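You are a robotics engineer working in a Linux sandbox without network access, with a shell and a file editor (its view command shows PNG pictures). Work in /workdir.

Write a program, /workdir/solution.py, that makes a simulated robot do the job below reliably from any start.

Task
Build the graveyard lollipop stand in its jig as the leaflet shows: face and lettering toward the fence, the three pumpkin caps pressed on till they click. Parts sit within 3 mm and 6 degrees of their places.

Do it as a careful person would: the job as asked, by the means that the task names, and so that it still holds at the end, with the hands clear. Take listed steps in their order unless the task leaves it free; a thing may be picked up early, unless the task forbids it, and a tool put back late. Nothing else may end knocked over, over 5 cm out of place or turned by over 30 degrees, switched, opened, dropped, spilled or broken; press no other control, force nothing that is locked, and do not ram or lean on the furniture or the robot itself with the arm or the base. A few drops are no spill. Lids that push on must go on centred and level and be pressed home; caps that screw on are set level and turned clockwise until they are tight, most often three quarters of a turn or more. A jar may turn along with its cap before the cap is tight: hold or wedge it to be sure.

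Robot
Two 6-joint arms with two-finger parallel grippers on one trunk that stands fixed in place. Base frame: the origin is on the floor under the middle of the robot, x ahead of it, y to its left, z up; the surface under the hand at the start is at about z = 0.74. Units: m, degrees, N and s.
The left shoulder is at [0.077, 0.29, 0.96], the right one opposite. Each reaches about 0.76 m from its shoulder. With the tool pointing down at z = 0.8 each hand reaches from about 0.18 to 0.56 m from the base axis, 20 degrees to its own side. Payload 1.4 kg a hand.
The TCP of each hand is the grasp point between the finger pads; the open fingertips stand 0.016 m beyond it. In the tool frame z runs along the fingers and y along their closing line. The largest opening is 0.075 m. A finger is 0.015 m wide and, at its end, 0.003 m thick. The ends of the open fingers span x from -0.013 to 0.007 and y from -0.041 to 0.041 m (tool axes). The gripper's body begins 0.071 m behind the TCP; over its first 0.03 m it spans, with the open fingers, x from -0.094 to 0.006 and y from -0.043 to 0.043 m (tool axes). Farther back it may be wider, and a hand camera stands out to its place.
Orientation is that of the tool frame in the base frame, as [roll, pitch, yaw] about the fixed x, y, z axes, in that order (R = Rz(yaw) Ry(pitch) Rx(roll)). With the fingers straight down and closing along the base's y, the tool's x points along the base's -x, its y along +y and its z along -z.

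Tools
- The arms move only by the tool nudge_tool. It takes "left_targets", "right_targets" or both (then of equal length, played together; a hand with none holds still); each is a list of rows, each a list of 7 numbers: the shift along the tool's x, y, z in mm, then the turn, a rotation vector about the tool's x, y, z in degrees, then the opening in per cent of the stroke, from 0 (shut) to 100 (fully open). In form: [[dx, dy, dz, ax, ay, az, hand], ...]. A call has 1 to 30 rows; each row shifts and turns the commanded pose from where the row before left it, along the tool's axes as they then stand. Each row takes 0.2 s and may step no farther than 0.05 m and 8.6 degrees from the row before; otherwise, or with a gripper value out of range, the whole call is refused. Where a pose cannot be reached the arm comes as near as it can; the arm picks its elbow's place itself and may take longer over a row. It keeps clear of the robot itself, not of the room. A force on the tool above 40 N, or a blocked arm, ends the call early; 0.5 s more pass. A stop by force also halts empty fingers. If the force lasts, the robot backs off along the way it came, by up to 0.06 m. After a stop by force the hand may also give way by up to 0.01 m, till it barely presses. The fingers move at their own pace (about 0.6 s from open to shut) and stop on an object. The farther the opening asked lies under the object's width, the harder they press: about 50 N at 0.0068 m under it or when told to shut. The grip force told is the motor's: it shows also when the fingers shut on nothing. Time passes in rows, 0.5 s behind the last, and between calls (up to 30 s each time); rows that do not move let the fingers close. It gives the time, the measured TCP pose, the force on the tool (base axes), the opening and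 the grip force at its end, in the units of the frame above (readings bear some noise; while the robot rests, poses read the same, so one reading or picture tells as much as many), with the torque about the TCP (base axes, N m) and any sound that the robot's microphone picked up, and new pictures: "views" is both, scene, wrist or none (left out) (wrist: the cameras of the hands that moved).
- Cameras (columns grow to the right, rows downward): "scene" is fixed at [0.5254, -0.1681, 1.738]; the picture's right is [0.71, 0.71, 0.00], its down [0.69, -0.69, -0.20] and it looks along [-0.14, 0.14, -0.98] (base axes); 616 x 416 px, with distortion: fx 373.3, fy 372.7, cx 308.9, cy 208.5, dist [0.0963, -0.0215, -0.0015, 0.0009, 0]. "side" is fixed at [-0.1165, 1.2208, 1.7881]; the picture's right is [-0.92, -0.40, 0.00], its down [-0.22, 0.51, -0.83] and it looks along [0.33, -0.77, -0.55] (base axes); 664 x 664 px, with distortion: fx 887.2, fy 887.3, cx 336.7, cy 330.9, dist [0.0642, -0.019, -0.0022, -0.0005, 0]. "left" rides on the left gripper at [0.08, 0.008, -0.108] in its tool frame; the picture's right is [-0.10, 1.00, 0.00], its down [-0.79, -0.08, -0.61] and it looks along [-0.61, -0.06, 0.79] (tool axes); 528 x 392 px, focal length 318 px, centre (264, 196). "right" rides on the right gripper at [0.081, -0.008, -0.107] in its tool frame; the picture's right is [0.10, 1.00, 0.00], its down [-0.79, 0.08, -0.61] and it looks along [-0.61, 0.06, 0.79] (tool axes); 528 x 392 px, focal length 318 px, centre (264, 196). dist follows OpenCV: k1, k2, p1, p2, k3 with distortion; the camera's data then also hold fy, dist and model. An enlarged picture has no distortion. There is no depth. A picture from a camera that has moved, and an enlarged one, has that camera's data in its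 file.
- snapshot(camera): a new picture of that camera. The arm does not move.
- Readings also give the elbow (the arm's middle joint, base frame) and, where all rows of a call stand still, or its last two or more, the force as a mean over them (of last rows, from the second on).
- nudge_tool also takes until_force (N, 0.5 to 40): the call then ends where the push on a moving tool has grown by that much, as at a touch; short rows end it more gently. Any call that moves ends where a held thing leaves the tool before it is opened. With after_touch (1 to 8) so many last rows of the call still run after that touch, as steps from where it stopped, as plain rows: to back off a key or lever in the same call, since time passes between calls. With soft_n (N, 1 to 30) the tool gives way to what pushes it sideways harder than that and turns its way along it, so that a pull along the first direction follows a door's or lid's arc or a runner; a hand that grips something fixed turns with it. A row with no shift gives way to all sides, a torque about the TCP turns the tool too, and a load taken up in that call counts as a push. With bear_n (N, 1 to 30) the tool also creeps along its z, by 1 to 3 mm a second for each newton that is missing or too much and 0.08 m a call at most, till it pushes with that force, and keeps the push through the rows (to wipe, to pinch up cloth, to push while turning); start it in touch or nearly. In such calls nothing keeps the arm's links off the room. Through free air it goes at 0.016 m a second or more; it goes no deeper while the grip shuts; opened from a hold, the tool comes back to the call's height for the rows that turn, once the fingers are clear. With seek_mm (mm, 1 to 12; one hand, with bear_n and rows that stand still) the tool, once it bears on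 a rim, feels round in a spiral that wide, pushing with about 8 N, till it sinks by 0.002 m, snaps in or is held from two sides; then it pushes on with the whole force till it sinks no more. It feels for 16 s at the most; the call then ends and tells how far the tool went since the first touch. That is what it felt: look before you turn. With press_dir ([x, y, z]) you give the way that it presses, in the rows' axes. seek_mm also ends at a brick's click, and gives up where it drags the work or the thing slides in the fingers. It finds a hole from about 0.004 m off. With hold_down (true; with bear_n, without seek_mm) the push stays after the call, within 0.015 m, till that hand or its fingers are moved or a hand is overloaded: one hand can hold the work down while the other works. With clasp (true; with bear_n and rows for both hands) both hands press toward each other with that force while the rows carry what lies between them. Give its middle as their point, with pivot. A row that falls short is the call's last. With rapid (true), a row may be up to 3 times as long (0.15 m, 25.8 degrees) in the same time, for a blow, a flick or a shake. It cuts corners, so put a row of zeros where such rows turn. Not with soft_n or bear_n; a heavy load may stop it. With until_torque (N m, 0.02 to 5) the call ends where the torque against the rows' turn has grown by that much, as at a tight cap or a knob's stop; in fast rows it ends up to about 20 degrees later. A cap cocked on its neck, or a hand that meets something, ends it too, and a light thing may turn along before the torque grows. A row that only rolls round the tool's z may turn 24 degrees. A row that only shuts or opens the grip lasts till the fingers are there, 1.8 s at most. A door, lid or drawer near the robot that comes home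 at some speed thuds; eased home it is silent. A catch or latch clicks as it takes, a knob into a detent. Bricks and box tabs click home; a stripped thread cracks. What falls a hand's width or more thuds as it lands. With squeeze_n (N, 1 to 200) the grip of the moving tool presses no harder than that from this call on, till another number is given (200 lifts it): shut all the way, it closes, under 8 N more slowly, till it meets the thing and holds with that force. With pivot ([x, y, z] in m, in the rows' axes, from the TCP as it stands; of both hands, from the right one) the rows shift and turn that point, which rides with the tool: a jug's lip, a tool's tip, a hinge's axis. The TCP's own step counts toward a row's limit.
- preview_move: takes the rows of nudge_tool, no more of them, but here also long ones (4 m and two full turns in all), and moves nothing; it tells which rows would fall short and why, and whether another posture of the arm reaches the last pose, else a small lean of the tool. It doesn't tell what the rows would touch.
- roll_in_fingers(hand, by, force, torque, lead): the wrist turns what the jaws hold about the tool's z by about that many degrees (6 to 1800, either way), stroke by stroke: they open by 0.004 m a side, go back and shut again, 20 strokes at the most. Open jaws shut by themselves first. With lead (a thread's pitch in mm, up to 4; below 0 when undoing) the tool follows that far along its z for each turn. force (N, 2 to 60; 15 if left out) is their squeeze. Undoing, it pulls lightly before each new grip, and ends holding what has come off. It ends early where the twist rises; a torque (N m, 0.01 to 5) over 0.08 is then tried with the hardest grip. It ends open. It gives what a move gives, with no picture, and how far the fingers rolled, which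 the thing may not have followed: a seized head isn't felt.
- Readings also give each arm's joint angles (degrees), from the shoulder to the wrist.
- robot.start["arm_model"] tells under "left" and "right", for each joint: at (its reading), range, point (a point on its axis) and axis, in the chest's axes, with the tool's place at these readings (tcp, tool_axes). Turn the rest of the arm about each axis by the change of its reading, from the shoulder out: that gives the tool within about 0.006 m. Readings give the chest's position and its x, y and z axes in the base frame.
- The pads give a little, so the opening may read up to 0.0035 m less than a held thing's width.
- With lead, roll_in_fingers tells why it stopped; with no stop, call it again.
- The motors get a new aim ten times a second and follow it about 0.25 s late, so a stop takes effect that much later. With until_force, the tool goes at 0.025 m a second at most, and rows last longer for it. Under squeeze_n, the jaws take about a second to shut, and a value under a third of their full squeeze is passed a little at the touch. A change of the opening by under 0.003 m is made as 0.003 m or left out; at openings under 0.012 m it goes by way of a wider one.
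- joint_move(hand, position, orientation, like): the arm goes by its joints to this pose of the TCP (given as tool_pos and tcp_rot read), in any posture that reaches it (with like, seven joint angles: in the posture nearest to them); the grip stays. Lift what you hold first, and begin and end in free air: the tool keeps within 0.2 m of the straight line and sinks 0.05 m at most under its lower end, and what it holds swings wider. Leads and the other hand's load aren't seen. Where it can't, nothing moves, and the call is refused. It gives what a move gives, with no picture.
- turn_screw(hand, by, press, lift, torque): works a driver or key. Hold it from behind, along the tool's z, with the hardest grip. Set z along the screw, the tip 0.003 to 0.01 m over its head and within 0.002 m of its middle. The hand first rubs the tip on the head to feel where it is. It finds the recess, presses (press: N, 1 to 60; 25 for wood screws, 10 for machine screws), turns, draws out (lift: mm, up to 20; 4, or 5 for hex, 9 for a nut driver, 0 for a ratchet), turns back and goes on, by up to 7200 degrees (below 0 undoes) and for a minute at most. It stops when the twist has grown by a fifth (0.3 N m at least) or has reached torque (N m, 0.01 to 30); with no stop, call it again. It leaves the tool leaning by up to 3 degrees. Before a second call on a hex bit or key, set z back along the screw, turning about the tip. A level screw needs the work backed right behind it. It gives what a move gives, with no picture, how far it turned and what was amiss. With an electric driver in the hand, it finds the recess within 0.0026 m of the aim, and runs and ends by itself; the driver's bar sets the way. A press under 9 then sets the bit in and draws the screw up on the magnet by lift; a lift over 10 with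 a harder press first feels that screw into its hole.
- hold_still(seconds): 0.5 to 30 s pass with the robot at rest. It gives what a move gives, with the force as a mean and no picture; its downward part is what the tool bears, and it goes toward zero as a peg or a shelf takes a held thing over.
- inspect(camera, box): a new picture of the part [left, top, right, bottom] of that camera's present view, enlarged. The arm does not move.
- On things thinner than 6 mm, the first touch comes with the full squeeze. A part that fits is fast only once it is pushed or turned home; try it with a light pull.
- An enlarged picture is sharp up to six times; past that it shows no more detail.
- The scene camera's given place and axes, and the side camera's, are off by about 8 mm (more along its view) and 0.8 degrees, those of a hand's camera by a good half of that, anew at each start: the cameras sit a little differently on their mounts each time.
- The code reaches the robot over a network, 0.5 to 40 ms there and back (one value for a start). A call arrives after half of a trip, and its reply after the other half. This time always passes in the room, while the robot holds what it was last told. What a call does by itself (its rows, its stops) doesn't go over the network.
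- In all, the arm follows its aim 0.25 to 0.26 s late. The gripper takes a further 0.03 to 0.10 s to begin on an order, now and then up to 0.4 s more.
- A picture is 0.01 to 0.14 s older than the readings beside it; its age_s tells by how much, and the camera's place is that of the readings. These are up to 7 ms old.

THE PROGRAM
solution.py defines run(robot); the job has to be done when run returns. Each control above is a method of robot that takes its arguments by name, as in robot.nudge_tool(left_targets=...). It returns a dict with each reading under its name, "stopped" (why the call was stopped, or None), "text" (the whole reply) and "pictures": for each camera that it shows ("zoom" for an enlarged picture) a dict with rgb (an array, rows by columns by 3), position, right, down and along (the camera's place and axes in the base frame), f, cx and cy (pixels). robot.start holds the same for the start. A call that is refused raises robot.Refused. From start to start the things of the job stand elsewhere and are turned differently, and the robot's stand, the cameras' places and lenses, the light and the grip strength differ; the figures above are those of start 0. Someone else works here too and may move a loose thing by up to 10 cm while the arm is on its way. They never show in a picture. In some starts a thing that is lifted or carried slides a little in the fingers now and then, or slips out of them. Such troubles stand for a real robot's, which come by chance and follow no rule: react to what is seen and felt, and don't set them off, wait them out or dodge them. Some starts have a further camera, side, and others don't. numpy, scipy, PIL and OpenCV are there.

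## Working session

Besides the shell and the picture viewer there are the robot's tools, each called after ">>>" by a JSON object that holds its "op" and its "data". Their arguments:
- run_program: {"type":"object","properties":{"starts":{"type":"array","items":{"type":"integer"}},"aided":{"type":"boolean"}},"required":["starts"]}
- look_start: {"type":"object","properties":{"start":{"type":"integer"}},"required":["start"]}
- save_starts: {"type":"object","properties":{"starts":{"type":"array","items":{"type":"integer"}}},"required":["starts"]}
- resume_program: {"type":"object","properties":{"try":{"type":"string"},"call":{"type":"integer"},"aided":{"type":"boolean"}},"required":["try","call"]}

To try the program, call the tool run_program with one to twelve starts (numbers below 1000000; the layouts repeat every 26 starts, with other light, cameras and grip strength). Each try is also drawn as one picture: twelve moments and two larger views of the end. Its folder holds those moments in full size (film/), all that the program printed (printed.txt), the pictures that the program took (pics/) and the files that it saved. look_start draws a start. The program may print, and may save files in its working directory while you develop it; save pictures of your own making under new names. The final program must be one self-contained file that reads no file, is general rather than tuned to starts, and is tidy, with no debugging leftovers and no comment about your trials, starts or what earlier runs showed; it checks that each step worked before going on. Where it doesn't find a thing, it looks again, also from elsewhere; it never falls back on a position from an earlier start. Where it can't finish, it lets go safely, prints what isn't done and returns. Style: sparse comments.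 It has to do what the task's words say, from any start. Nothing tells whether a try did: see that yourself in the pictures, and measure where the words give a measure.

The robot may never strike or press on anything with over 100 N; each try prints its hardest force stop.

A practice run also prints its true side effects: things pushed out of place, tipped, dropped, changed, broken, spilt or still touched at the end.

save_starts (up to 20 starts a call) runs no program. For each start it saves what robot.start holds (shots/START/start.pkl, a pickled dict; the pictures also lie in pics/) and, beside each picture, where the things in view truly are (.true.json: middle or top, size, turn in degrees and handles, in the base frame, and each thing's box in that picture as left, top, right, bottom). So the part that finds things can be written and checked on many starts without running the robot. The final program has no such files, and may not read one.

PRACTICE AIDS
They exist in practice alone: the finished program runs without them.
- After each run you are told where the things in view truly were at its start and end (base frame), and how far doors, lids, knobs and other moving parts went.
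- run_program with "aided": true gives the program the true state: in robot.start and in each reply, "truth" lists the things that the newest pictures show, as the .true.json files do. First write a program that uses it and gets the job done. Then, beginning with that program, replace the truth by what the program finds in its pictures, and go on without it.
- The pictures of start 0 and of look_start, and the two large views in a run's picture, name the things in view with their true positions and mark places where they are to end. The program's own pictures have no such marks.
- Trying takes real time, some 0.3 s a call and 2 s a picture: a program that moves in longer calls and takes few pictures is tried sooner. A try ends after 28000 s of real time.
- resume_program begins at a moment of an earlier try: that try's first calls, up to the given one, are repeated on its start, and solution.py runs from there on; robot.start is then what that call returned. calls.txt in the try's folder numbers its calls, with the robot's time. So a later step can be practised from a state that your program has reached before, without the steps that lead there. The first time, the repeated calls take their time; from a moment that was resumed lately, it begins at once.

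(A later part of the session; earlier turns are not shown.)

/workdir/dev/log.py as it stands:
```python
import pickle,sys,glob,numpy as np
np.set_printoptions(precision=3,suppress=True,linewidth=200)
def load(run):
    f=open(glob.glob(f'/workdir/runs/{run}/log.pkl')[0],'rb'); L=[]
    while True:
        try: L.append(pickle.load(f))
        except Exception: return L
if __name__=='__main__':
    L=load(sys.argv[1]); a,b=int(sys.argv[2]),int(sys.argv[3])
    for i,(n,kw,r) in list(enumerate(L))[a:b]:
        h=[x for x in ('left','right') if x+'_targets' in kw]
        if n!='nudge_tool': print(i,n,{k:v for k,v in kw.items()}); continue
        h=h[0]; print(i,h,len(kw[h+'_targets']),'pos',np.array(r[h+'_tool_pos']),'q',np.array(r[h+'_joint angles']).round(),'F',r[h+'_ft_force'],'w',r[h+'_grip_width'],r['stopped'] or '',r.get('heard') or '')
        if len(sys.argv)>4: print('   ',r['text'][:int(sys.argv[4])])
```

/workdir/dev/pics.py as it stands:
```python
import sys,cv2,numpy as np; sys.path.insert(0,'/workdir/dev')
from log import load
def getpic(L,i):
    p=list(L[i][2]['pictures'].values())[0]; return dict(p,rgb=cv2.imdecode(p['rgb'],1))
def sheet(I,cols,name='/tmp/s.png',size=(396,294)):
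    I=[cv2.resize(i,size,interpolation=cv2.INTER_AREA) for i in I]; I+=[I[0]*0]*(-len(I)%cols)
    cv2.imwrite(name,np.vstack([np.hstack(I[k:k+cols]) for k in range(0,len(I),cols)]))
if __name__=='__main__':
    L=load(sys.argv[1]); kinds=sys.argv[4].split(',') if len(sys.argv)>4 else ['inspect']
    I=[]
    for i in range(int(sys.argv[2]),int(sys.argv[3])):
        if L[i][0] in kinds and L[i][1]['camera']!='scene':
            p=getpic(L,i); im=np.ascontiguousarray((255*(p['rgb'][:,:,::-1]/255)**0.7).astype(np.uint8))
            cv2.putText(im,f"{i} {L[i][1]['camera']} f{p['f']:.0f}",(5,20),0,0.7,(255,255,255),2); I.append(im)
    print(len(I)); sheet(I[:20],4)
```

```bash
cd /workdir && cat src/80_job.py
```

```text
# ---------------------------------------------------------------- handling

GENTLE, SQUEEZE, SEATING, PRESSES = 3, 40, 4, (10, 17, 23, 29, 34)
LETTERING = {'round': (26, 50), 'pointed': (26, 50), 'cross': (43, 55), 'ghost': (55, 81)}


def surround(part, pad=0.012):
    return apply(part.pose, box_points(part.shape.low - pad, part.shape.high + pad))


def skin_of(part):
    return apply(part.pose, SKINS[part.kind][::4])


def faces_back(part, views, blockers):
    """Whether the views show the part's lettering, or its blank side, the other way round than its pose has it."""
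    y, z = np.meshgrid(np.arange(-15, 15, 0.5), np.arange(*LETTERING[part.kind], 0.5))
    most, wrong = 900 if part.racked else 400, False
    for view in views:
        origin = view.eye.pose[:3, 3]
        side = np.sign(apply(inv(part.pose), origin)[0])
        X = apply(part.pose, np.stack([4.5 * side + 0 * y, y, z], -1) * MM)
        uv = view.project(X)
        area = cv2.contourArea(uv[[0, 0, -1, -1], [0, -1, -1, 0]].astype(np.float32))
        covered = hidden(origin, X[::4, ::4].reshape(-1, 3), [*blockers, *view.eye.blockers]).mean()
        if area > most and view.shows(uv).all() and covered < 0.05:
            strokes = cv2.morphologyEx(sample(view.logs, uv).mean(2), cv2.MORPH_BLACKHAT, np.ones((17, 17), np.uint8))
            darkness = np.percentile(strokes, 92)
            most, wrong = area, darkness < 0.16 if side < 0 else darkness > 0.25
            print('      strokes', part.kind, side, round(area), np.percentile(strokes, 92))  # dev
    return wrong


class Hands:
    """Looking at parts, and taking, passing, setting down and inserting them."""

    def __init__(self, rig, survey):
        self.rig, self.survey = rig, survey

    # Seeing

    def views_of(self, arm, X):
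        """The hand camera's picture, and an enlarged one of the points X."""
        view = self.rig.look(arm)
        close = self.rig.enlarge(arm.hand, view, X)
        return [view, close] if close else [view]

    def base_views(self, arm, X):
        """Views whose camera pose is corrected by what they show of the base."""
        rig, views = self.rig, self.views_of(arm, X)
        sight(views[0].eye, rig.base.shape, rig.base.pose, views, rig.blockers(rig.base))
        return views

    def vantage(self, arm, X, distances, unlike=(), but=(), elevation=45, keep_off=()):
        """A posture whose camera sees the points X well, from another side than the directions unlike."""
        rig, other, middle = self.rig, self.rig.other(arm), X.mean(0)
        q = np.vstack([rig.vantages(arm, middle, span, count, (-25, 75))
                       for span, count in ((distances, 2500), ((distances[1], 0.5), 800))])
        lenses = (arm.forward(q) @ arm.lens)[:, :3, 3]
        rays = unit(lenses - middle)
        cost = (arm.strain(q) + ((angle(rays, UP) - 90 + elevation) / 30) ** 2 + 7 * norm(lenses - middle, axis=1)
                + 0.7 * norm((q - arm.q) * LEVER, axis=1))
        for ray in unlike:
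            cost += 3 * (rays @ unit(ray)) ** 4
        free = []
        for batch in np.array_split(np.argsort(cost), len(q) // 200 + 1):
            batch = batch[rig.clearance(arm, q[batch], WIDE, apart=0.015) > 0.015]
            for posture in keep_off:
                batch = batch[gap_to_spheres(*arm.spheres(q[batch], WIDE), *other.spheres(posture)) > 0.02]
            free += list(batch)
            if len(free) > 100:
                break
        if not free:
            raise Trouble('no place to look from')
        spheres = arm_at(other, keep_off[0] if len(keep_off) else other.q, other.width)
        blockers = rig.blockers(*but)
        return q[min(free[:150], key=lambda k: cost[k] + 6 * (shaded(lenses[k], X, spheres, RADII)
                                                             | hidden(lenses[k], X, blockers)).mean())]

    def watch(self, arm, *where, **how):
        self.rig.set_opening(arm, WIDE)
        self.rig.move(arm, self.vantage(arm, *where, **how))

    def nearer_arm(self, point):
        return min(self.rig.arms, key=lambda arm: norm(point - mount(arm.hand)))

    def fit(self, part, guess, views, least=0.5):
        """Sets a resting part's pose from the views if they show it."""
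        fit = Fit(part.shape, guess, views, self.rig.blockers(part))
        if fit.support < least or fit.points < 25:
            return None
        part.put(fit.pose)
        return fit

    def expect(self, part, guess, views, least=0.5):
        if not self.fit(part, guess, views, least):
            part.lost = True
            raise Trouble(f'the {part.kind} is not where it was')

    def resting(self, part, mm, turn):
        return Guess(part.pose, (mm, mm, 2.0), (2, 2, turn), frame(None, apply(part.pose, part.shape.middle)))

    def seated(self, part):
        return Guess(part.pose, (1, 1, 1), (3, 3, 1.5), part.pose)

    def examine(self, part, in_place=False):
        """Looks at a resting part from two sides and settles how it lies. Returns the views."""
        rig, kind, skin = self.rig, part.kind, skin_of(part)
        arm, at = self.nearer_arm(skin.mean(0)), apply(part.pose, anchor(kind))
        views, wide, poses, blockers = [], [], [part.pose], rig.blockers(part)
        for elevation in (58, 40):
            self.watch(arm, skin, (0.2, 0.3), [view.eye.pose[:3, 3] - skin.mean(0) for view in wide], [part], elevation)
            new = self.views_of(arm, surround(part, 0.035 if part.evidence else 0.02))
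            views, wide = views + new, wide + new[:1]
        if part.evidence:
            evidence = [Evidence(kind, view, self.survey.solids(part)) for view in wide]
            found = tumbled_poses(kind, apply(part.pose, facets(kind)[0].mean(0)), [part.evidence, *evidence])[0]
            poses += found + [pose @ rz(180) for pose in found if kind == 'ghost']
        if not (part.racked or in_place):
            x, y = grid(*[np.arange(-0.02, 0.0201, 0.002)] * 2)
            supports = self.survey.supports()
            spots = at + np.c_[x, y, 0 * x]
            spots[:, 2] = ground_level(spots, supports)
            if kind == 'rail':
                spots = np.vstack([spots, spots * (1, 1, 0) + part.pose[2, 3] * UP])
            found = likely_poses(part, views[0], spots, blockers, LOOKS[kind][2], count=4)
            poses += [draped(kind, pose, supports) for pose in found]
        fit = best_fit(part, poses, views, blockers, (4, 4, 2), (4, 4, 4))
        if not fit:
            part.lost = True
            self.survey.phantoms += [] if in_place else [(kind, at)]
            raise Trouble(f'the {kind} is not where it seemed to be')
        part.put(fit.pose)
        if kind in LETTERING and faces_back(part, views, blockers):
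            part.put(part.pose @ rz(180))
        return views

    def find_held(self, arm, views):
        """Measures how the part sits in the fingers, where it may have slid."""
        self.check_hold(arm)
        part, pose, best = arm.held, arm.held.pose, None
        for mm, degrees, particles in ((1.5, 2.5, 1500), (5, 8, 1500), (10, 20, 3000), (12, 45, 8000)):
            guess = Guess(pose, (mm, 1.5, mm), (2 + degrees / 4, degrees, 2 + degrees / 4), arm.pose)
            blockers = self.rig.blockers(part)
            fit = Fit(part.shape, guess, views, blockers, search(part.shape, guess, views, blockers, particles))
            if fit.points >= 25 and fit.support > (best.support + 0.04 if best else 0.45):
                best = fit
            if best and best.support > 0.76 - degrees / 100:
                break
        if not best:
            raise Trouble(f'the {part.kind} is not to be made out in the hand')
        part.pose, arm.grip = best.pose, inv(arm.pose) @ best.pose

    def check_hold(self, arm):
        if arm.width < max(min(0.4 * arm.span, arm.span - 0.0035), 0.0008):
            part, arm.held = arm.held, None
            part.lost = part.slipped = True
            raise Trouble(f'the {part.kind} has slipped out')

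    # Taking and letting go

    def pick(self, part, grip, views, lift=LIFT):
        """Takes a part that has been examined in the views."""
        close = self.stand_off(part, grip)
        self.expect(part, self.resting(part, 3, 2), close, 0.4)
        self.expect(part, self.resting(part, 2, 2), views + close)
        self.close_in(part, grip)
        rig, arm = self.rig, grip.arm
        for _ in range(3 * arm.stretched):
            seen = self.fit(part, self.resting(part, 1.5, 1), self.own_views(arm, part), 0.7)
            if not seen or rig.miss(arm, part.pose @ grip.pose) < 1.5 * MM:
                break
            rig.settle(arm, part.pose @ grip.pose, 0.8 * MM, 2, fade=1.2)
        self.take(part, grip)
        if lift:
            rig.line(arm, shift(z=lift) @ arm.pose, 0.005)
            self.check_hold(arm)

    def stand_off(self, part, grip):
        """Brings the hand before its grip and returns its views."""
        rig, arm = self.rig, grip.arm
        q = arm.inverse(part.pose @ grip.pose @ shift(z=-APPROACH))
        if not np.isfinite(q).all():
            raise Trouble(f'the {part.kind} is out of reach')
        roomy = rig.clearance(arm, q[None], WIDE, apart=0 if rig.other(arm).held else -1)[0] > 0.008
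        rig.set_opening(arm, WIDE if roomy else grip.width + grip.play)
        rig.move(arm, q)
        return self.own_views(arm, part)

    def own_views(self, arm, part):
        """Views whose camera pose is taken as read, so that the part is placed relative to the hand."""
        views = self.views_of(arm, surround(part, 0.006))
        views[0].eye.guess = Guess(views[0].eye.pose)
        return views

    def close_in(self, part, grip):
        rig, arm, tool = self.rig, grip.arm, part.pose @ grip.pose
        rig.set_opening(arm, grip.width + grip.play)
        rig.settle(arm, tool @ shift(z=-APPROACH), 3 * MM, 1)
        rig.settle(arm, tool @ shift(z=-0.02), 1.0 * MM, 2)
        rig.settle(arm, tool, 0.8 * MM, 2, fade=1.2)

    def take(self, part, grip):
        rig, arm, tool = self.rig, grip.arm, part.pose @ grip.pose
        off = twist(inv(tool) @ arm.pose) * (1, 0, 1, 0, 1, 0)
        askew, there = grip.settled is not grip.pose, rig.miss(arm, tool) < 0.008
        if there:
            rig.shut(arm, (GENTLE, SQUEEZE) if askew else (SQUEEZE,))
        self.trace('shut', off[:3], arm.pose, tool, arm)  # dev
        if not (there and max(grip.width - 0.0045, 0.001) < arm.width < grip.width + (0.009 if askew else 0.003)):
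            self.let_go(arm, grip.width + grip.play)
            raise Trouble(f'no proper hold of the {part.kind}')
        giver = rig.other(arm)
        arm.held, arm.grip, arm.span = part, inv(grip.settled @ motion(off)), grip.width
        part.racked, part.handled, part.evidence = False, True, None
        if giver.held:
            giver.held = None
            self.let_go(giver, giver.span + RELEASE_PLAY)
        else:
            part.past = self.survey.latest, part.pose
        part.put(arm.pose @ arm.grip)

    def let_go(self, arm, opening, loaded=True):
        """Takes the load off the fingers, opens them and draws back along them."""
        rig = self.rig
        if loaded:
            rig.line(arm, arm.pose)
        tool, arm.held = arm.pose, None
        rig.set_opening(arm, opening + 0.002)
        rig.settle(arm, tool, 1.5 * MM, 1, fade=1.0)
        rig.line(arm, arm.reachable(tool @ shift(z=-np.linspace(0, APPROACH, 7)))[-1], 0.006)

    def show(self, arm, pose):
        """Holds the part before the other hand's camera and measures the grip. Returns the views."""
        part, watcher = arm.held, self.rig.other(arm)
        self.rig.move(arm, arm.inverse(pose))
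        self.check_hold(arm)
        skin = skin_of(part)
        self.watch(watcher, skin, (0.18, 0.26), [(arm.pose @ arm.lens)[:3, 3] - skin.mean(0)], [part], 35)
        views = self.views_of(arm, surround(part)) + self.views_of(watcher, surround(part))
        self.find_held(arm, views)
        return views

    def present(self, arm, planner):
        """Shows the part in an easy pose that is near the hand's own."""
        poses = planner.easy[arm]
        poses = poses[np.argsort(norm(twist(inv(arm.pose) @ poses) * (3, 3, 3, 1, 1, 1), axis=1))[:40]]
        room = self.rig.clearance(arm, arm.inverse(poses), apart=-1)
        self.show(arm, poses[np.minimum(room, 0.02).argmax()])

    def hand_over(self, grip, pose):
        """Passes the part into the grip, unless it has slid too far for that. Returns the arm that holds it."""
        giver = self.rig.other(grip.arm)
        part, before = giver.held, giver.grip
        views = self.show(giver, pose)
        if hands_gap(giver.hold(), grip) < 0 or norm(twist(inv(before) @ giver.grip)[3:]) > 8 * DEG:
            return giver
        before = giver.grip
        close = self.stand_off(part, grip)
        self.find_held(giver, close)
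        if norm(twist(inv(before) @ giver.grip) * (1, 1, 1, 0.04, 0.04, 0.04)) > 0.006:
            return giver
        self.find_held(giver, views + close)
        self.close_in(part, grip)
        self.take(part, grip)
        return grip.arm

    def set_down(self, arm, planner):
        """Puts the held part on a free piece of the bench."""
        rig, part = self.rig, arm.held
        pose = planner.resting_place(arm)
        if pose is None:
            raise Trouble(f'nowhere to put the {part.kind} down')
        tool = pose @ inv(arm.grip)
        rig.move(arm, arm.inverse(shift(z=LIFT) @ tool))
        self.check_hold(arm)
        rig.settle(arm, shift(z=0.004) @ tool)
        rig.line(arm, shift(z=-0.003) @ tool, 0.0015, fade=0.6)
        self.trace('down', 0, part.pose, pose, arm)  # dev
        self.let_go(arm, arm.span + RELEASE_PLAY)
        part.put(shift(z=TABLE_Z - apply(pose, np.vstack(part.shape.corners))[:, 2].min()) @ pose)

    # Inserting

    def mouth(self, step, goal):
        """Points round the spot where the part enters."""
        shape = SHAPES[step.kind]
        half = np.array([0.008, 0.112 if step.kind == 'rail' else min(shape.high[1], 0.016)])
        z = step.rise + shape.low[2]
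        return apply(goal, box_points((*-half, z + 0.001), (*half, z + 0.02)))

    def stereo(self, step, X, earlier=()):
        """Both hands' views of the points X, tied to the base and to the parts that the step builds on."""
        views = [*earlier, *(view for arm in self.rig.arms for view in self.base_views(arm, X))]
        for under in step.on:
            fit = self.fit(under.part, self.seated(under.part), views)
            if fit and len(step.on) == 1:
                for eye, pose in fit.eyes.items():
                    eye.guess = Guess(pose, 0.3, 0.03)
        return views

    def attend(self, arm, step, goal, anew=False):
        """Sets the other hand to watch the spot where the held part enters, out of this arm's way."""
        watcher = self.rig.other(arm)
        tools = goal @ shift(z=np.array([step.rise + HOVER, step.rise / 2, 0])) @ inv(arm.grip)
        keep_off = arm.inverse(np.concatenate([tools, tools[-1:] @ shift(z=-APPROACH)]))
        if np.isnan(keep_off[2]).any():
            raise Trouble(f'the place of the {step.kind} is out of reach')
        pushes = np.linspace(0, PRESSES[-1] if step.kind == 'cap' else 2 * SEATING, 5)[1:, None]
        keep_off = np.vstack([keep_off, keep_off[2] + pushes * arm.lean(keep_off[2], goal[:3, 3])])
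        X, skin = self.mouth(step, goal), SKINS[step.kind]
        foot = skin[skin[:, 2] < skin[:, 2].min() + 0.016][::3]
        if step.kind in STICK_HOLES:
            foot = np.stack(grid((-6, 0, 6), (-6, 0, 6), np.arange(0, 70, 12)), 1) * MM
        foot = apply(goal @ shift(z=step.rise + HOVER), foot)
        lenses = [tools[0] @ arm.lens] + [watcher.pose @ watcher.lens] * anew
        self.watch(watcher, np.vstack([X, foot]), (0.18, 0.32), [lens[:3, 3] - X.mean(0) for lens in lenses],
                   [arm.held], 40, keep_off[np.isfinite(keep_off).all(1)])

    def insert(self, arm, step, turn):
        """Lines the held part up over its place and lowers it; tells whether it went home."""
        rig, part = self.rig, arm.held

        def goal():
            return step.goal(rig.base.pose) @ turn

        def tool(height):
            return goal() @ shift(z=height) @ inv(arm.grip)

        q = arm.inverse(np.array([tool(step.rise + height) for height in (0.016, 0.008)]))
        if np.isnan(q).any(1).all():
            raise Trouble(f'the place of the {part.kind} is out of reach')
        rig.move(arm, q[np.isnan(q).any(1).argmin()])
        self.check_hold(arm)
        X = self.mouth(step, goal())
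        tip = np.array([0, 0, part.shape.low[2]])
        self.attend(arm, step, goal())
        for missed, radius in enumerate((1.5, 2.5, 3.5, 4.5)):
            for _ in range(5):
                before, earlier = arm.grip, []
                if missed:
                    earlier = self.base_views(rig.other(arm), X)
                    self.attend(arm, step, goal(), anew=True)
                if rig.miss(arm, tool(step.rise)) > 0.05:
                    return False
                self.find_held(arm, self.stereo(step, X, earlier))
                slid = norm(twist(inv(before) @ arm.grip) * (1, 1, 1, 0.04, 0.04, 0.04)) > 0.003
                if slid and np.isinf(held_costs(arm, goal()[None], rig.loose(), step.rise + HOVER)[0]):
                    return False
                off = apply(inv(goal()) @ part.pose, tip) - tip
                self.trace('hover', off, part.pose, goal(), arm)  # dev
                if norm(off[:2]) < 1.4 * MM and off[2] < step.rise + 2 * HOVER:
                    break
                rig.settle(arm, tool(step.rise + HOVER), 0.4 * MM)
            if self.lower(arm, step, goal(), radius * MM):
                return True
            rig.line(arm, tool(step.rise + HOVER), 0.004)
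            rig.settle(arm, tool(step.rise + HOVER))
        raise Trouble(f'the {part.kind} does not go in')

    def lower(self, arm, step, goal, radius):
        """Lowers the held part along the goal's axis, circling where it catches; tells whether it is down."""
        rig, part = self.rig, arm.held

        def height():
            return (inv(goal) @ part.pose)[2, 3]

        def tool(level):
            return goal @ shift(z=level) @ inv(arm.grip)

        catches = 0
        rig.clicked = False
        while catches < 3:
            before = height()
            level = max(before - 0.009, -0.005)
            rig.line(arm, tool(level), 0.0015, fade=0.4)
            self.trace('lower', level, part.pose, goal, arm)  # dev
            if height() < (0.005 if step.kind == 'cap' else 0.0015):
                break
            if height() > before - 0.002:
                caught = height()
                self.circle(arm, tool(caught), radius, 0.007 + 0.003 * catches)
                self.trace('circle', caught, part.pose, goal, arm)  # dev
                catches += 1 if height() < caught - 0.002 else 2
        if step.kind == 'cap' and height() < step.rise - 0.002:
            self.press_home(arm, step)
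            return True
        return height() < 0.004 and (inv(goal) @ self.push(arm, SEATING))[2, 3] < 0.003

    def circle(self, arm, tool, radius, sink):
        """A spiral out and back about the tool pose, under a downward push that is spent after sinking so far."""
        t = np.linspace(0, 1, 56)
        r, a = radius * np.interp(t, (0, 0.8, 1), (0.2, 1, 0)), t * 14 * np.pi
        path = arm.inverse(shift(r * np.cos(a), r * np.sin(a)) @ tool)
        if np.isnan(path).any():
            raise Trouble('out of reach')
        lean = arm.lean(arm.q, apply(arm.held.pose, (0, 0, arm.held.shape.low[2])))
        lean *= sink / (arm.pose[2, 3] - arm.forward(arm.q + lean)[2, 3])
        self.rig.follow(arm, path + lean * np.interp(t, (0, 0.05, 0.9, 1), (0.3, 1, 1, 0.3))[:, None], 1.0, 0.4)

    def push(self, arm, force):
        """Pushes the held part straight down and eases off again. Returns the part's pose under the push."""
        q, rows = arm.q, int(force / 3) + 2
        ramp = np.linspace(0, force, rows + 1)[1:, None]
        with contextlib.suppress(Trouble):
            self.rig.follow(arm, q + ramp * arm.lean(q, arm.held.pose[:3, 3]), 0.7, 0.4)
        self.trace('push', force, arm.pose, arm.pose, arm)  # dev
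        pushed, eased = arm.held.pose, q + (arm.q - q) * SEATING / force
        self.rig.follow(arm, np.linspace(arm.commanded, eased, rows // 2 + 2)[1:], 0.7, 0.8)
        return pushed

    def press_home(self, arm, step):
        for force in PRESSES:
            if not self.rig.clicked:
                self.push(arm, force)
        step.clicked |= self.rig.clicked

    def plumb(self, arm, step):
        """Stands a lollipop upright in its hole, where it has play, and lets it come to rest between the fingers."""
        rig, part, ball = self.rig, arm.held, anchor(step.kind)
        for moves_left in (3, 2, 1, 0):
            self.find_held(arm, self.stereo(step, surround(part, 0.004)))
            top, goal = apply(part.pose, ball), apply(step.goal(rig.base.pose), ball + MM * UP)
            self.trace('plumb', top - goal, part.pose, step.goal(rig.base.pose), arm)  # dev
            if norm((top - goal) * (1, 1, 0.3)) < 0.7 * MM or not moves_left:
                break
            rig.line(arm, shift(*goal) @ swing(part.pose[:3, 2], UP) @ shift(*-top) @ arm.pose, 0.001)
        rig.shut(arm, (GENTLE,))
        arm.held = None
        rig.set_opening(arm, arm.width + 0.0032)
        rig.wait(2)
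```

```bash
cd /workdir && cat src/70_plan.py && grep -n "post" src/20_shapes.py
```

```text
# ------------------------------------------------------------------- grips

APPROACH, LIFT, HOVER = 0.045, 0.022, 0.004
PICK_PLAY, RELEASE_PLAY = 0.014, 0.008
HANDS_APART = 0.003
TIGHT_FITS = (0.009, 0.5 * MM), (0.006, -1.5 * MM), (0.006, -3.5 * MM)
ROUND = np.arange(0, 360, 15)


def flat(edges, faces, spare):
    """Pinches on a flat part.

    They go across its edges (z, width, cost), onto its faces (y, z, cost) or, for want of better,
    across its edges elsewhere (y, z, direction, width).
    """
    return ([((0, 0, z), rz(90), width, cost) for z, width, cost in edges]
            + [((0, side * y, z), rz(0), 9, cost) for y, z, cost in faces for side in {1, 1 - 2 * bool(y)}]
            + [((0, side * y, z), rx(side * direction) @ rz(90), width, 1.4)
               for y, z, direction, width in spare for side in {1, 1 - 2 * bool(y)}])


ON_TAB = 0, -9.5, 0, 24
ON_BRANCHES = (35, 77, -28, 7), (24.5, 61.5, -60, 9.5), (25, 114, -14, 6.5)

# Per kind: pinches (middle, frame whose x is the closing line, width, cost) and the turns that leave it the same.
PINCHES = {
    'pegged': (flat([(120, 58, 0.8), (121, 22, 0.6), (28, 27, 0.2)], [(24, 108, 0.6), (33, 72, 0.6), (0, 35, 0)],
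                    [ON_TAB, *ON_BRANCHES]), (0, 180)),
    'forked': (flat([(120, 58, 0.8), (120, 18, 0.6), (73, 25, 0.6)],
                    [(24, 108, 0.3), (33, 72, 0.3), (0, 125, 0.3), (9, 25, 0.3)],
                    [(0, 20, 0, 27), (0, 38, 0, 26.5), *ON_BRANCHES]), (0, 180)),
    'ghost': (flat([(67, 36, 0.2), (71, 36, 0.3), (15, 43, 0.3)], [(0, 75, 0.1), (11, 15, 0.1)],
                   [ON_TAB, (8, 61.5, -45, 58.5)])
              + [((0, 0, 71), rx(-skew) @ rz(90 - skew), 37, 0.3 + skew / 40) for skew in (4, 8, 12)], (0,)),
    'round': (flat([(24, 44, 0), (33, 44, 0.2)], [(0, 48, 0.1), (12, 25, 0.1)],
                   [ON_TAB, (0, 8, 0, 44), (5.5, 28.5, -60, 66)]), (0,)),
    'pointed': (flat([(25, 44, 0), (35, 44, 0.2)], [(0, 52, 0.1), (12, 25, 0.1)],
                     [ON_TAB, (0, 8, 0, 44), (0, 21.5, -44, 62.3), (0, 21.5, 44, 62.3)]), (0,)),
    'cross': (flat([(64, 16, 0.3), (49, 44, 0.1), (26, 16, 0)], [(0, 62, 0.1), (14, 49, 0.1)],
                   [ON_TAB, (0, 4, 0, 36), (18, 49, 90, 14), (2, 28, -54, 68.5)]), (0,)),
    'post': ([((0, 0, z), rz(0), width, cost)
              for z, width, cost in ((12, 15, 0), (17, 15, 0.1), (33, 8, 0.5), (-8, 9.6, 0.7))], ROUND),
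    'rail': ([((0, y, 4.5), axes, width, abs(y) / 80 + cost) for y in (0, 25, 50, 75, 95, 115)
              for axes, width, cost in ((rz(0), 20, 0), (ry(90), 9, 0.4))], (0, 180)),
    'cap': ([((0, 0, 9), rz(0), 24, 0), ((0, 0, 12), rz(0), 24, 0.2)], ROUND),
}
for colour in STICK_HOLES:
    PINCHES[colour] = ([((0, 0, 90), ry(lean), 26, 0.3 + lean / 100) for lean in (0, 25, 50)]
                       + [((0, 0, z), rz(0), 4, 0.9 - z / 100) for z in (15, 30, 45, 57)], ROUND)

# Round parts may also be pinched askew: stretch of the axis, width, cost, and whether the part then swings into line.
STRETCHES = {'post': [(5, 21, 15, 0, True), (33, 35, 8, 4, True)], 'cap': [(8, 11, 24, 0, True)],
             **{colour: [(6, 66, 4, 0, True), (89.5, 89.5, 26, 0, False)] for colour in STICK_HOLES}}


class Grip:
    """A hand's hold on a part: the tool's pose in the part's frame, and how much wider the fingers come."""

    def __init__(self, arm, pose, width, play=PICK_PLAY, settled=None):
        self.arm, self.pose, self.width, self.play = arm, pose, width, play
        self.settled = pose if settled is None else settled


@functools.lru_cache(None)
def pinches_for(kind):
    """Tool poses in the part's frame (by pinch and turn), widths and costs."""
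    pinches, turns = PINCHES[kind]
    flip, about, depth = grid((0, 180) if len(turns) < 3 else (0,), np.arange(0, 360, 10), (2.0, 7.0, 11.0, 13.0))
    poses = np.concatenate([frame(None, np.array(middle) * MM) @ axes @ rx(about) @ rz(flip - 90) @ shift(z=-depth * MM)
                            for middle, axes, _, _ in pinches])
    widths = np.repeat([pinch[2] * MM for pinch in pinches], len(depth))
    costs = np.concatenate([pinch[3] + 0.008 * (depth - 2) ** 2 + 0.6 * (depth > 12) for pinch in pinches])
    part = [Thing(kind, np.eye(4))]
    good = gap_to_things(hand_at(poses, widths), HAND[:, 3], part) > -0.8 * MM
    for back in (0, 0.012, 0.025, APPROACH):
        good &= gap_to_things(hand_at(poses @ shift(z=-back), widths + RELEASE_PLAY), HAND[:, 3], part) > 2.5 * MM
    return rz(turns) @ poses[good, None], widths[good], costs[good]


def closing_bearing(tools):
    return np.arctan2(tools[..., 1, 1], tools[..., 0, 1]) / DEG


def crowding(gap, least):
    return np.where(gap > least, 2.0 * np.exp(-np.abs(gap - least) / (4 * MM)), np.inf)


def reach_costs(arm, tools, widths, things, rise, play, least=2.5 * MM):
    """Cost of each tool pose, with the way in along the fingers and the way up."""
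    size = tools.shape[:-2]
    tools, widths = tools.reshape(-1, 4, 4), np.broadcast_to(widths, size).ravel()
    alive = np.arange(len(tools))
    strain, gap = np.zeros(len(tools)), np.full(len(tools), FAR)
    stations = [(0, 0, play), (0, APPROACH, play), (0, 0.015, play), (0, 0.03, play)]
    stations += [(h, 0, 0) for h in np.linspace(rise, 0, int(rise / 0.02) + 1, endpoint=False)]
    postures = []
    for up, back, _ in stations:
        q = np.full((len(tools), 6), np.nan)
        q[alive] = arm.inverse(shift(z=up) @ tools[alive] @ shift(z=-back))
        strain[alive] = np.maximum(strain[alive], arm.strain(q[alive]))
        alive = alive[np.isfinite(strain[alive])]
        postures.append(q)
    for q, (_, _, extra) in zip(postures, stations):
        X = arm_at(arm, q[alive], np.minimum(widths[alive] + extra, WIDE))
        gap[alive] = np.minimum(gap[alive], gap_to_room(X, RADII, things))
        alive = alive[gap[alive] > least]
    return (strain + crowding(gap, least)).reshape(size)


def pick_costs(arm, kind, pose, things, lift=LIFT, among=slice(None), fit=(PICK_PLAY,)):
    """Cost, by pinch and turn, of taking a part that lies at the pose."""
    poses, widths, costs = (values[among] for values in pinches_for(kind))
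    return reach_costs(arm, pose @ poses, widths[:, None], things, lift, *fit) + costs[:, None]


def held_costs(arm, poses, things, rise):
    """Cost of putting the held part at each of the poses."""
    return reach_costs(arm, poses @ inv(arm.grip), arm.span, things, rise, RELEASE_PLAY, -1.5 * MM)


def shunned(arm, poses, spurned):
    """Cost of grips that come from the same side as ones that have failed."""
    return sum(1.5 * (failed.arm is arm) * (angle(poses[..., :3, 2], failed.pose[:3, 2]) < 15) for failed in spurned)


def easiest_grip(rig, part, things, spurned=(), fit=(PICK_PLAY,)):
    """The cost and grip of the easiest way to take a part, whatever is to come after."""
    poses, widths, _ = pinches_for(part.kind)
    costs = np.array([pick_costs(arm, part.kind, part.pose, things, fit=fit) + shunned(arm, poses, spurned)
                      for arm in rig.arms])
    hand, k, turn = np.unravel_index(costs.argmin(), costs.shape)
    return costs.min(), Grip(rig.arms[hand], poses[k, turn], widths[k], fit[0])


def stretched_grip(rig, part):
    """The best of all pinches, however skew or tight, on a round part that is hard to get at; or None."""
    things, axis, least, best = rig.loose(part), part.pose[:3, 2], 18.0, None
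    for arm, (first, last, width, risk, swings) in itertools.product(rig.arms, STRETCHES.get(part.kind, ())):
        toward = part.pose[:3, 3] - mount(arm.hand)
        bearing = np.arctan2(toward[1], toward[0]) / DEG
        # Yaw, tilt and roll; then, in mm, the spot on the axis, where it lies between the pads, and the play.
        low = np.array([bearing - 60, 0, -130, first, -2, -3, 4, 6])
        high = np.array([bearing + 60, 80, 130, last, 3.5, 3, 13.5, 30])
        x = RNG.uniform(low, high, (20000, 8))
        for spread in (0.08, 0.06, 0.04, 0.03, 0.02, 0.015, 0.01, 0.01, 0.005, 0):
            tools = tool_pose(*x[:, :3].T)
            tools[:, :3, 3] = apply(part.pose, x[:, 3:4] * MM * UP)
            tools = tools @ shift(*-x[:, 4:7].T * MM)
            closing = tools[:, :3, 1]
            skew = np.abs(90 - angle(closing, axis))
            # The fingers shove the part along the bench, and so toward the edge of their pads, before they hold it.
            shove = closing * (1, 1, 0) if axis[2] > 0.7 else np.cross(axis, [UP])
            shove = np.einsum('nij,ni->nj', tools[:, :3, :3], shove)
            drift = 2 * np.abs(shove / np.maximum(np.abs(shove[:, 1:2]), 0.1))
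            q = arm.inverse(np.array([tools, tools @ shift(z=-0.012), tools @ shift(z=-0.035), shift(z=LIFT) @ tools]))
            cost = (arm.strain(q).max(0) + swings * (skew / 25) ** 2
                    + np.exp((x[:, 6] + drift[:, 2] - 13) / 2) + np.exp((x[:, 4] + drift[:, 0] - 4) / 1.5))
            keep = np.flatnonzero(cost < 9)[:1500]
            if not len(keep):
                break
            X = arm_at(arm, q[:, keep], (width + x[keep, 7]) * MM)
            room = np.min([gap_to_things(each, RADII, things) for each in X], 0)
            room = np.minimum(room, (X[..., 2] - RADII).min((0, 2)) - TABLE_Z + 3.5 * MM)
            own = np.min([gap_to_things(each, RADII, [part]) for each in X[:3]], 0)
            cost = risk + cost[keep] + 2 * np.exp(1.3 - room / (1.5 * MM)) + 2 * np.exp(1.7 - own / (1.8 * MM))
            order = keep[np.argsort(cost)[:25]]
            k = order[0]
            if cost.min() < least:
                R = frame((inv(tools[k]) @ part.pose)[:3, :3])
                R = swing(R[:3, 2], R[:3, 2] * (1, 1 - swings, 1)) @ R
                held = shift(x[k, 4] * MM, 0, x[k, 6] * MM) @ R @ shift(z=-x[k, 3] * MM)
                least, best = cost.min(), Grip(arm, inv(part.pose) @ tools[k], width * MM, x[k, 7] * MM, inv(held))
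            x = np.repeat(x[order], 20, 0)
            x = np.clip(x + RNG.normal(0, spread, x.shape) * (high - low), low, high)
    print('      stretched', round(least, 1))  # dev
    return best


def hands_gap(old, new):
    """Gap between the hands as one takes over from the other."""
    back = shift(z=-np.array([0, 0.012, 0.025, APPROACH]))
    r = HAND[:, 3]
    coming = hand_at(new.pose @ back, min(new.width + new.play, WIDE))
    going = hand_at(old.pose @ back, old.width + RELEASE_PLAY)
    return min(gap_to_spheres(coming, r, hand_at(old.pose, old.width), r).min(),
               gap_to_spheres(going, r, hand_at(new.pose, new.width), r).min())


class Planner:
    """Chooses how a part gets from where it is to a step's place: by one hand, or passed between them."""

    PASSING = 2.0

    def __init__(self, rig, part, step):
        self.rig, self.part = rig, part
        self.rise = step.rise + 2 * HOVER
        self.turns = rz(PINCHES[part.kind][1])
        self.target = step.goal(rig.base.pose)
        self.poses, self.widths, self.costs = pinches_for(part.kind)
        self.things = rig.loose(part)
        tools = self.target @ self.poses
        self.placing = {arm: (reach_costs(arm, tools, self.widths[:, None], self.things, self.rise, RELEASE_PLAY)
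                              + self.drawback(arm, tools)).min(1) + 2 * self.costs for arm in rig.arms}
        self.easy = {arm: self.easy_poses(arm) for arm in rig.arms}

    def drawback(self, arm, tools):
        """Cost of placing the part with these tool poses, beyond that of reaching them.

        A stretched arm aims badly, a leaning hand gives way as it presses a cap on, and from skew fingers a
        lollipop tips into a corner of its hole.
        """
        bend = np.nan_to_num(arm.about_read(arm.inverse(tools))[..., 2]) - STRAIGHT
        cost = 3 * np.exp(-((bend - 7) / 9) ** 2)
        if self.part.kind in STICK_HOLES:
            return cost + 1.2 * np.abs(np.sin(2 * closing_bearing(inv(self.target) @ tools) * DEG)) - 0.5
        return cost + (self.part.kind == 'cap') * (angle(tools[..., :3, 2], -UP) / 28) ** 2

    def direct(self, arm):
        """Cost of placing the part as it is held, and the part's best turn for it."""
        turns = self.turns @ rz(-closing_bearing(inv(arm.grip))) if self.part.kind in STICK_HOLES else self.turns
        poses = self.target @ turns
        costs = held_costs(arm, poses, self.things, self.rise) + self.drawback(arm, poses @ inv(arm.grip))
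        return costs.min(), turns[costs.argmin()]

    def easy_poses(self, arm, count=6000):
        """Easy tool poses between the arms."""
        yaw, tilt, roll = RNG.uniform((-20, -10, -180), (130, 110, 180), (count, 3)).T
        tools = tool_pose(SIDE[arm.hand] * yaw, tilt, roll)
        tools[:, :3, 3] = RNG.uniform((0.28, -0.12, 0.88), (0.5, 0.12, 1.02), (count, 3))
        return tools[arm.strain(arm.inverse(tools)) < 0.3]

    def meeting(self, old, new):
        """Cost of passing the part from one grip to another, and the giver's tool pose for it."""
        gap = hands_gap(old, new)
        if gap < HANDS_APART:
            return np.inf, None
        giver, taker = old.arm, new.arm
        gives = self.easy[giver]
        takes = gives @ inv(old.pose) @ new.pose
        cost = taker.strain(taker.inverse(takes)) + 3 * (gives[:, 2, 3] - 0.88)
        for k in np.argsort(cost)[:8]:
            if cost[k] > 1.5:
                break
            back = shift(z=-np.array([0, APPROACH]))
            qg, qt = giver.inverse(gives[k] @ back), taker.inverse(takes[k] @ back)
            strain = giver.strain(qg).max() + taker.strain(qt).max()
            if strain < 1.5:
                G, T = arm_at(giver, qg, old.width), arm_at(taker, qt, WIDE)
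                skin = apply(gives[k] @ inv(old.pose), SKINS[self.part.kind])[None]
                limbs = slice(len(HAND), None)
                room = min(gap_to_room(np.vstack([G, T]), RADII, self.things).min(),
                           gap_to_room(skin, np.zeros(skin.shape[1]), self.things)[0],
                           gap_to_spheres(G[:, limbs], RADII[limbs], T[0], RADII).min(),
                           gap_to_spheres(T[:, limbs], RADII[limbs], G[0], RADII).min())
                if room > 0.02:
                    return self.PASSING + strain + 1.5 * np.exp(-(gap - HANDS_APART) / (6 * MM)), gives[k]
        return np.inf, None

    def passes(self, old, costs, bound, most=3, patience=150):
        """The best ways to pass the part into a grip of the other hand: (cost, grip, giver's pose)."""
        facing = self.poses[..., :3, 2] @ old.pose[:3, 2]
        spacing = norm(self.poses[..., :3, 3] - old.pose[:3, 3], axis=-1)
        guess = costs[:, None] + 0.7 * (facing + 0.4) ** 2 + np.exp(-spacing / 0.03) + RNG.uniform(0, 0.5, facing.shape)
        found = []
        for flat_index in np.argsort(guess, axis=None)[:patience]:
            k, turn = np.unravel_index(flat_index, guess.shape)
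            if not costs[k] + self.PASSING < bound:
                continue
            new = Grip(self.rig.other(old.arm), self.poses[k, turn], self.widths[k])
            cost, pose = self.meeting(old, new)
            if np.isfinite(cost):
                found.append((cost + costs[k], new, pose))
                if len(found) == most:
                    break
        return sorted(found, key=lambda way: way[0])

    def onward(self, grip, bound=np.inf, twice=True):
        """The cheapest pass on the way from a grip to the place, or None."""
        ways = self.passes(grip, self.placing[self.rig.other(grip.arm)], bound)
        bound = min([bound] + [way[0] for way in ways])
        rest = self.placing[grip.arm].min() + self.PASSING
        if twice and rest + self.PASSING < bound:
            for cost, middle, pose in self.passes(grip, self.costs, bound - rest, 6, 300):
                then = self.passes(middle, self.placing[grip.arm], bound - cost, 2, 80)
                if then:
                    ways.append((cost + then[0][0], middle, pose))
        return min(ways, key=lambda way: way[0], default=None)

    def pick(self, lift=LIFT, spurned=(), goal=None):
        """The cost and the first grip (or None) of the best way; with a goal, of one that gets there without a pass."""
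        least, best, starts = np.inf, None, []
        for arm in self.rig.arms:
            costs = pick_costs(arm, self.part.kind, self.part.pose, self.things, lift)
            if goal is not None:
                costs = np.maximum(costs, pick_costs(arm, self.part.kind, goal, self.things, lift))
                costs += self.drawback(arm, goal @ self.poses)
            costs += shunned(arm, self.poses, spurned)
            for k in np.flatnonzero(np.isfinite(costs.min(1))):
                cost, grip = costs[k].min(), Grip(arm, self.poses[k, costs[k].argmin()], self.widths[k])
                starts.append((cost, grip))
                if cost + self.placing[arm][k] < least:
                    least, best = cost + self.placing[arm][k], grip
        starts.sort(key=lambda start: start[0])
        for twice in (False, True) if goal is None else ():
            tried = []
            for cost, grip in starts:
                if len(tried) > (3 if twice else 10) or cost + self.PASSING > least:
                    break
                if not any(old.arm is grip.arm and norm(twist(inv(old.pose) @ grip.pose) * (20, 20, 20, 1, 1, 1)) < 0.45
                           for old in tried):
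                    tried.append(grip)
                    way = self.onward(grip, least - cost, twice)
                    if way and cost + way[0] < least:
                        least, best = cost + way[0], grip
        return least, best

    def free_spots(self, count=4):
        """Roomy spots on the bench before the base."""
        x, y = grid(np.arange(-0.29, -0.14, 0.015), np.arange(-0.2, 0.33, 0.015))
        X = apply(self.rig.base.pose, np.c_[x, y, 0 * x]) * (1, 1, 0) + TABLE_Z * UP
        X = X[X[:, 0] > 0.24]
        size = self.part.shape.radius
        cost = 2 * norm(X[:, :2] - (0.33, 0), axis=1)
        for margin in (0.0, 0.025, 0.05):
            cost += 2 * (1 - gap_to_things(X[:, None], np.array([size + margin]), self.things) / FAR)
        spots = []
        for k in np.argsort(cost):
            if cost[k] < cost.min() + 2.5 and all(norm(X[k] - spot) > 0.05 for spot in spots):
                spots.append(X[k])
        return spots[:count]

    def ways_to_rest(self, arm, rests):
        """Cost, pose and height of release for the held part at the free spots, turned as in the rests."""
        options = []
        for spot, turn in itertools.product(self.free_spots(), rests):
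            rest = rested(self.part.kind, turn)
            rest = shift(*-apply(rest, self.part.shape.middle)[:2]) @ rest
            yaws = np.arange(0, 360, 20) if turn is not UPRIGHT or len(self.turns) < 3 else np.zeros(1)
            for drop in (0.0,) if turn is UPRIGHT else (0.0, 0.012, 0.03):
                poses = (frame(None, spot + drop * UP) @ rz(yaws) @ rest)[:, None] @ self.turns
                costs = held_costs(arm, poses, self.things, LIFT) + 80 * drop + 2 * (turn is not rests[0])
                options += [(row.min(), each[row.argmin()], drop) for row, each in zip(costs, poses)
                            if np.isfinite(row.min())]
        return options

    def resting_place(self, arm):
        """Where to let go of the held part so that it can be taken up well from there; or None."""
        kind = self.part.kind
        stable = [turn for turn in LOOKS[kind][2] if turn is not UPRIGHT or kind not in RACK_PLACES]
        as_held = tool_pose(0, *grid((0, 25), (0, 90, 180, 270))) @ frame(arm.grip[:3, :3])
        options = self.ways_to_rest(arm, stable)
        for lean in (70, 50, 25):
            options = options or self.ways_to_rest(arm, ry([lean, -lean, 180 - lean, lean - 180]))
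        options = options or self.ways_to_rest(arm, as_held)
        least, best = np.inf, None
        for cost, pose, drop in sorted(options, key=lambda option: option[0])[:30]:
            then = 6.0
            for hand, placing in self.placing.items():
                among = np.argsort(placing)[:np.isfinite(placing).sum()]
                among = among[::len(among) // 70 + 1]
                picking = pick_costs(hand, kind, shift(z=-drop) @ pose, self.things, among=among).min(1)
                then = (picking + placing[among]).min(initial=then)
            if cost + then < least:
                least, best = cost + then, pose
        return best
139:    'post': Shape([('wood', lathe([(4.8, -14), (4.8, 0)])), ('black', lathe([(7.5, 0), (7.5, 22)])),
```

```bash
cd /workdir && python3 dev/log.py 044_start173 160 194 | grep -v preview | cut -c1-200; python3 dev/pics.py 044_start173 160 210 inspect,snapshot
```

```text
160 snapshot {'camera': 'left'}
161 inspect {'camera': 'left', 'box': [135, 22, 396, 216]}
163 left 30 pos [0.741 0.14  0.799] q [ 16.  71.   0.  60. -16. 111.  48.] F [7.9, -2.0, -2.8] w 0.075  
165 left 9 pos [0.742 0.14  0.798] q [ 16.  72.   0.  59. -15. 112.  49.] F [-1.9, 0.5, -0.1] w 0.075  
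166 hold_still {'seconds': 0.5}
167 snapshot {'camera': 'left'}
168 inspect {'camera': 'left', 'box': [177, 48, 383, 201]}
169 left 3 pos [0.742 0.14  0.798] q [ 16.  72.   0.  59. -15. 112.  49.] F [0.4, 0.0, -0.1] w 0.045  
171 left 15 pos [0.764 0.141 0.789] q [ 15.  80.   0.  45.  -9. 111.  49.] F [-0.4, -0.3, 0.1] w 0.045  
172 hold_still {'seconds': 0.5}
174 left 12 pos [0.764 0.143 0.79 ] q [ 15.  80.   0.  45.  -9. 111.  48.] F [0.7, -0.5, 0.2] w 0.045  
175 hold_still {'seconds': 0.5}
177 left 11 pos [0.781 0.144 0.779] q [ 14.  91.   0.  23.   2. 111.  48.] F [0.0, -1.0, -0.4] w 0.045  
178 hold_still {'seconds': 0.5}
180 left 9 pos [0.782 0.144 0.782] q [ 14.  91.   0.  22.   2. 111.  48.] F [0.9, 0.0, -0.4] w 0.045  
181 hold_still {'seconds': 0.5}
182 hold_still {'seconds': 0.5}
183 snapshot {'camera': 'left'}
184 inspect {'camera': 'left', 'box': [161, 75, 411, 260]}
185 left 3 pos [0.782 0.144 0.784] q [ 14.  92.   0.  21.   3. 111.  49.] F [0.6, 0.5, -0.6] w 0.0  
186 hold_still {'seconds': 0.5}
187 left 3 pos [0.782 0.144 0.784] q [ 14.  92.   0.  21.   3. 111.  49.] F [0.8, 0.6, 0.2] w 0.0  
188 hold_still {'seconds': 0.5}
190 left 9 pos [0.782 0.143 0.785] q [ 14.  91.   0.  23.   2. 111.  49.] F [0.7, -0.1, 0.3] w 0.0  
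191 left 3 pos [0.782 0.143 0.785] q [ 14.  91.   0.  23.   2. 110.  49.] F [0.1, -0.4, -1.2] w 0.0469  
193 left 16 pos [0.743 0.139 0.804] q [ 16.  71.   0.  59. -15. 112.  50.] F [-0.2, 0.2, 0.1] w 0.0469  
6
```

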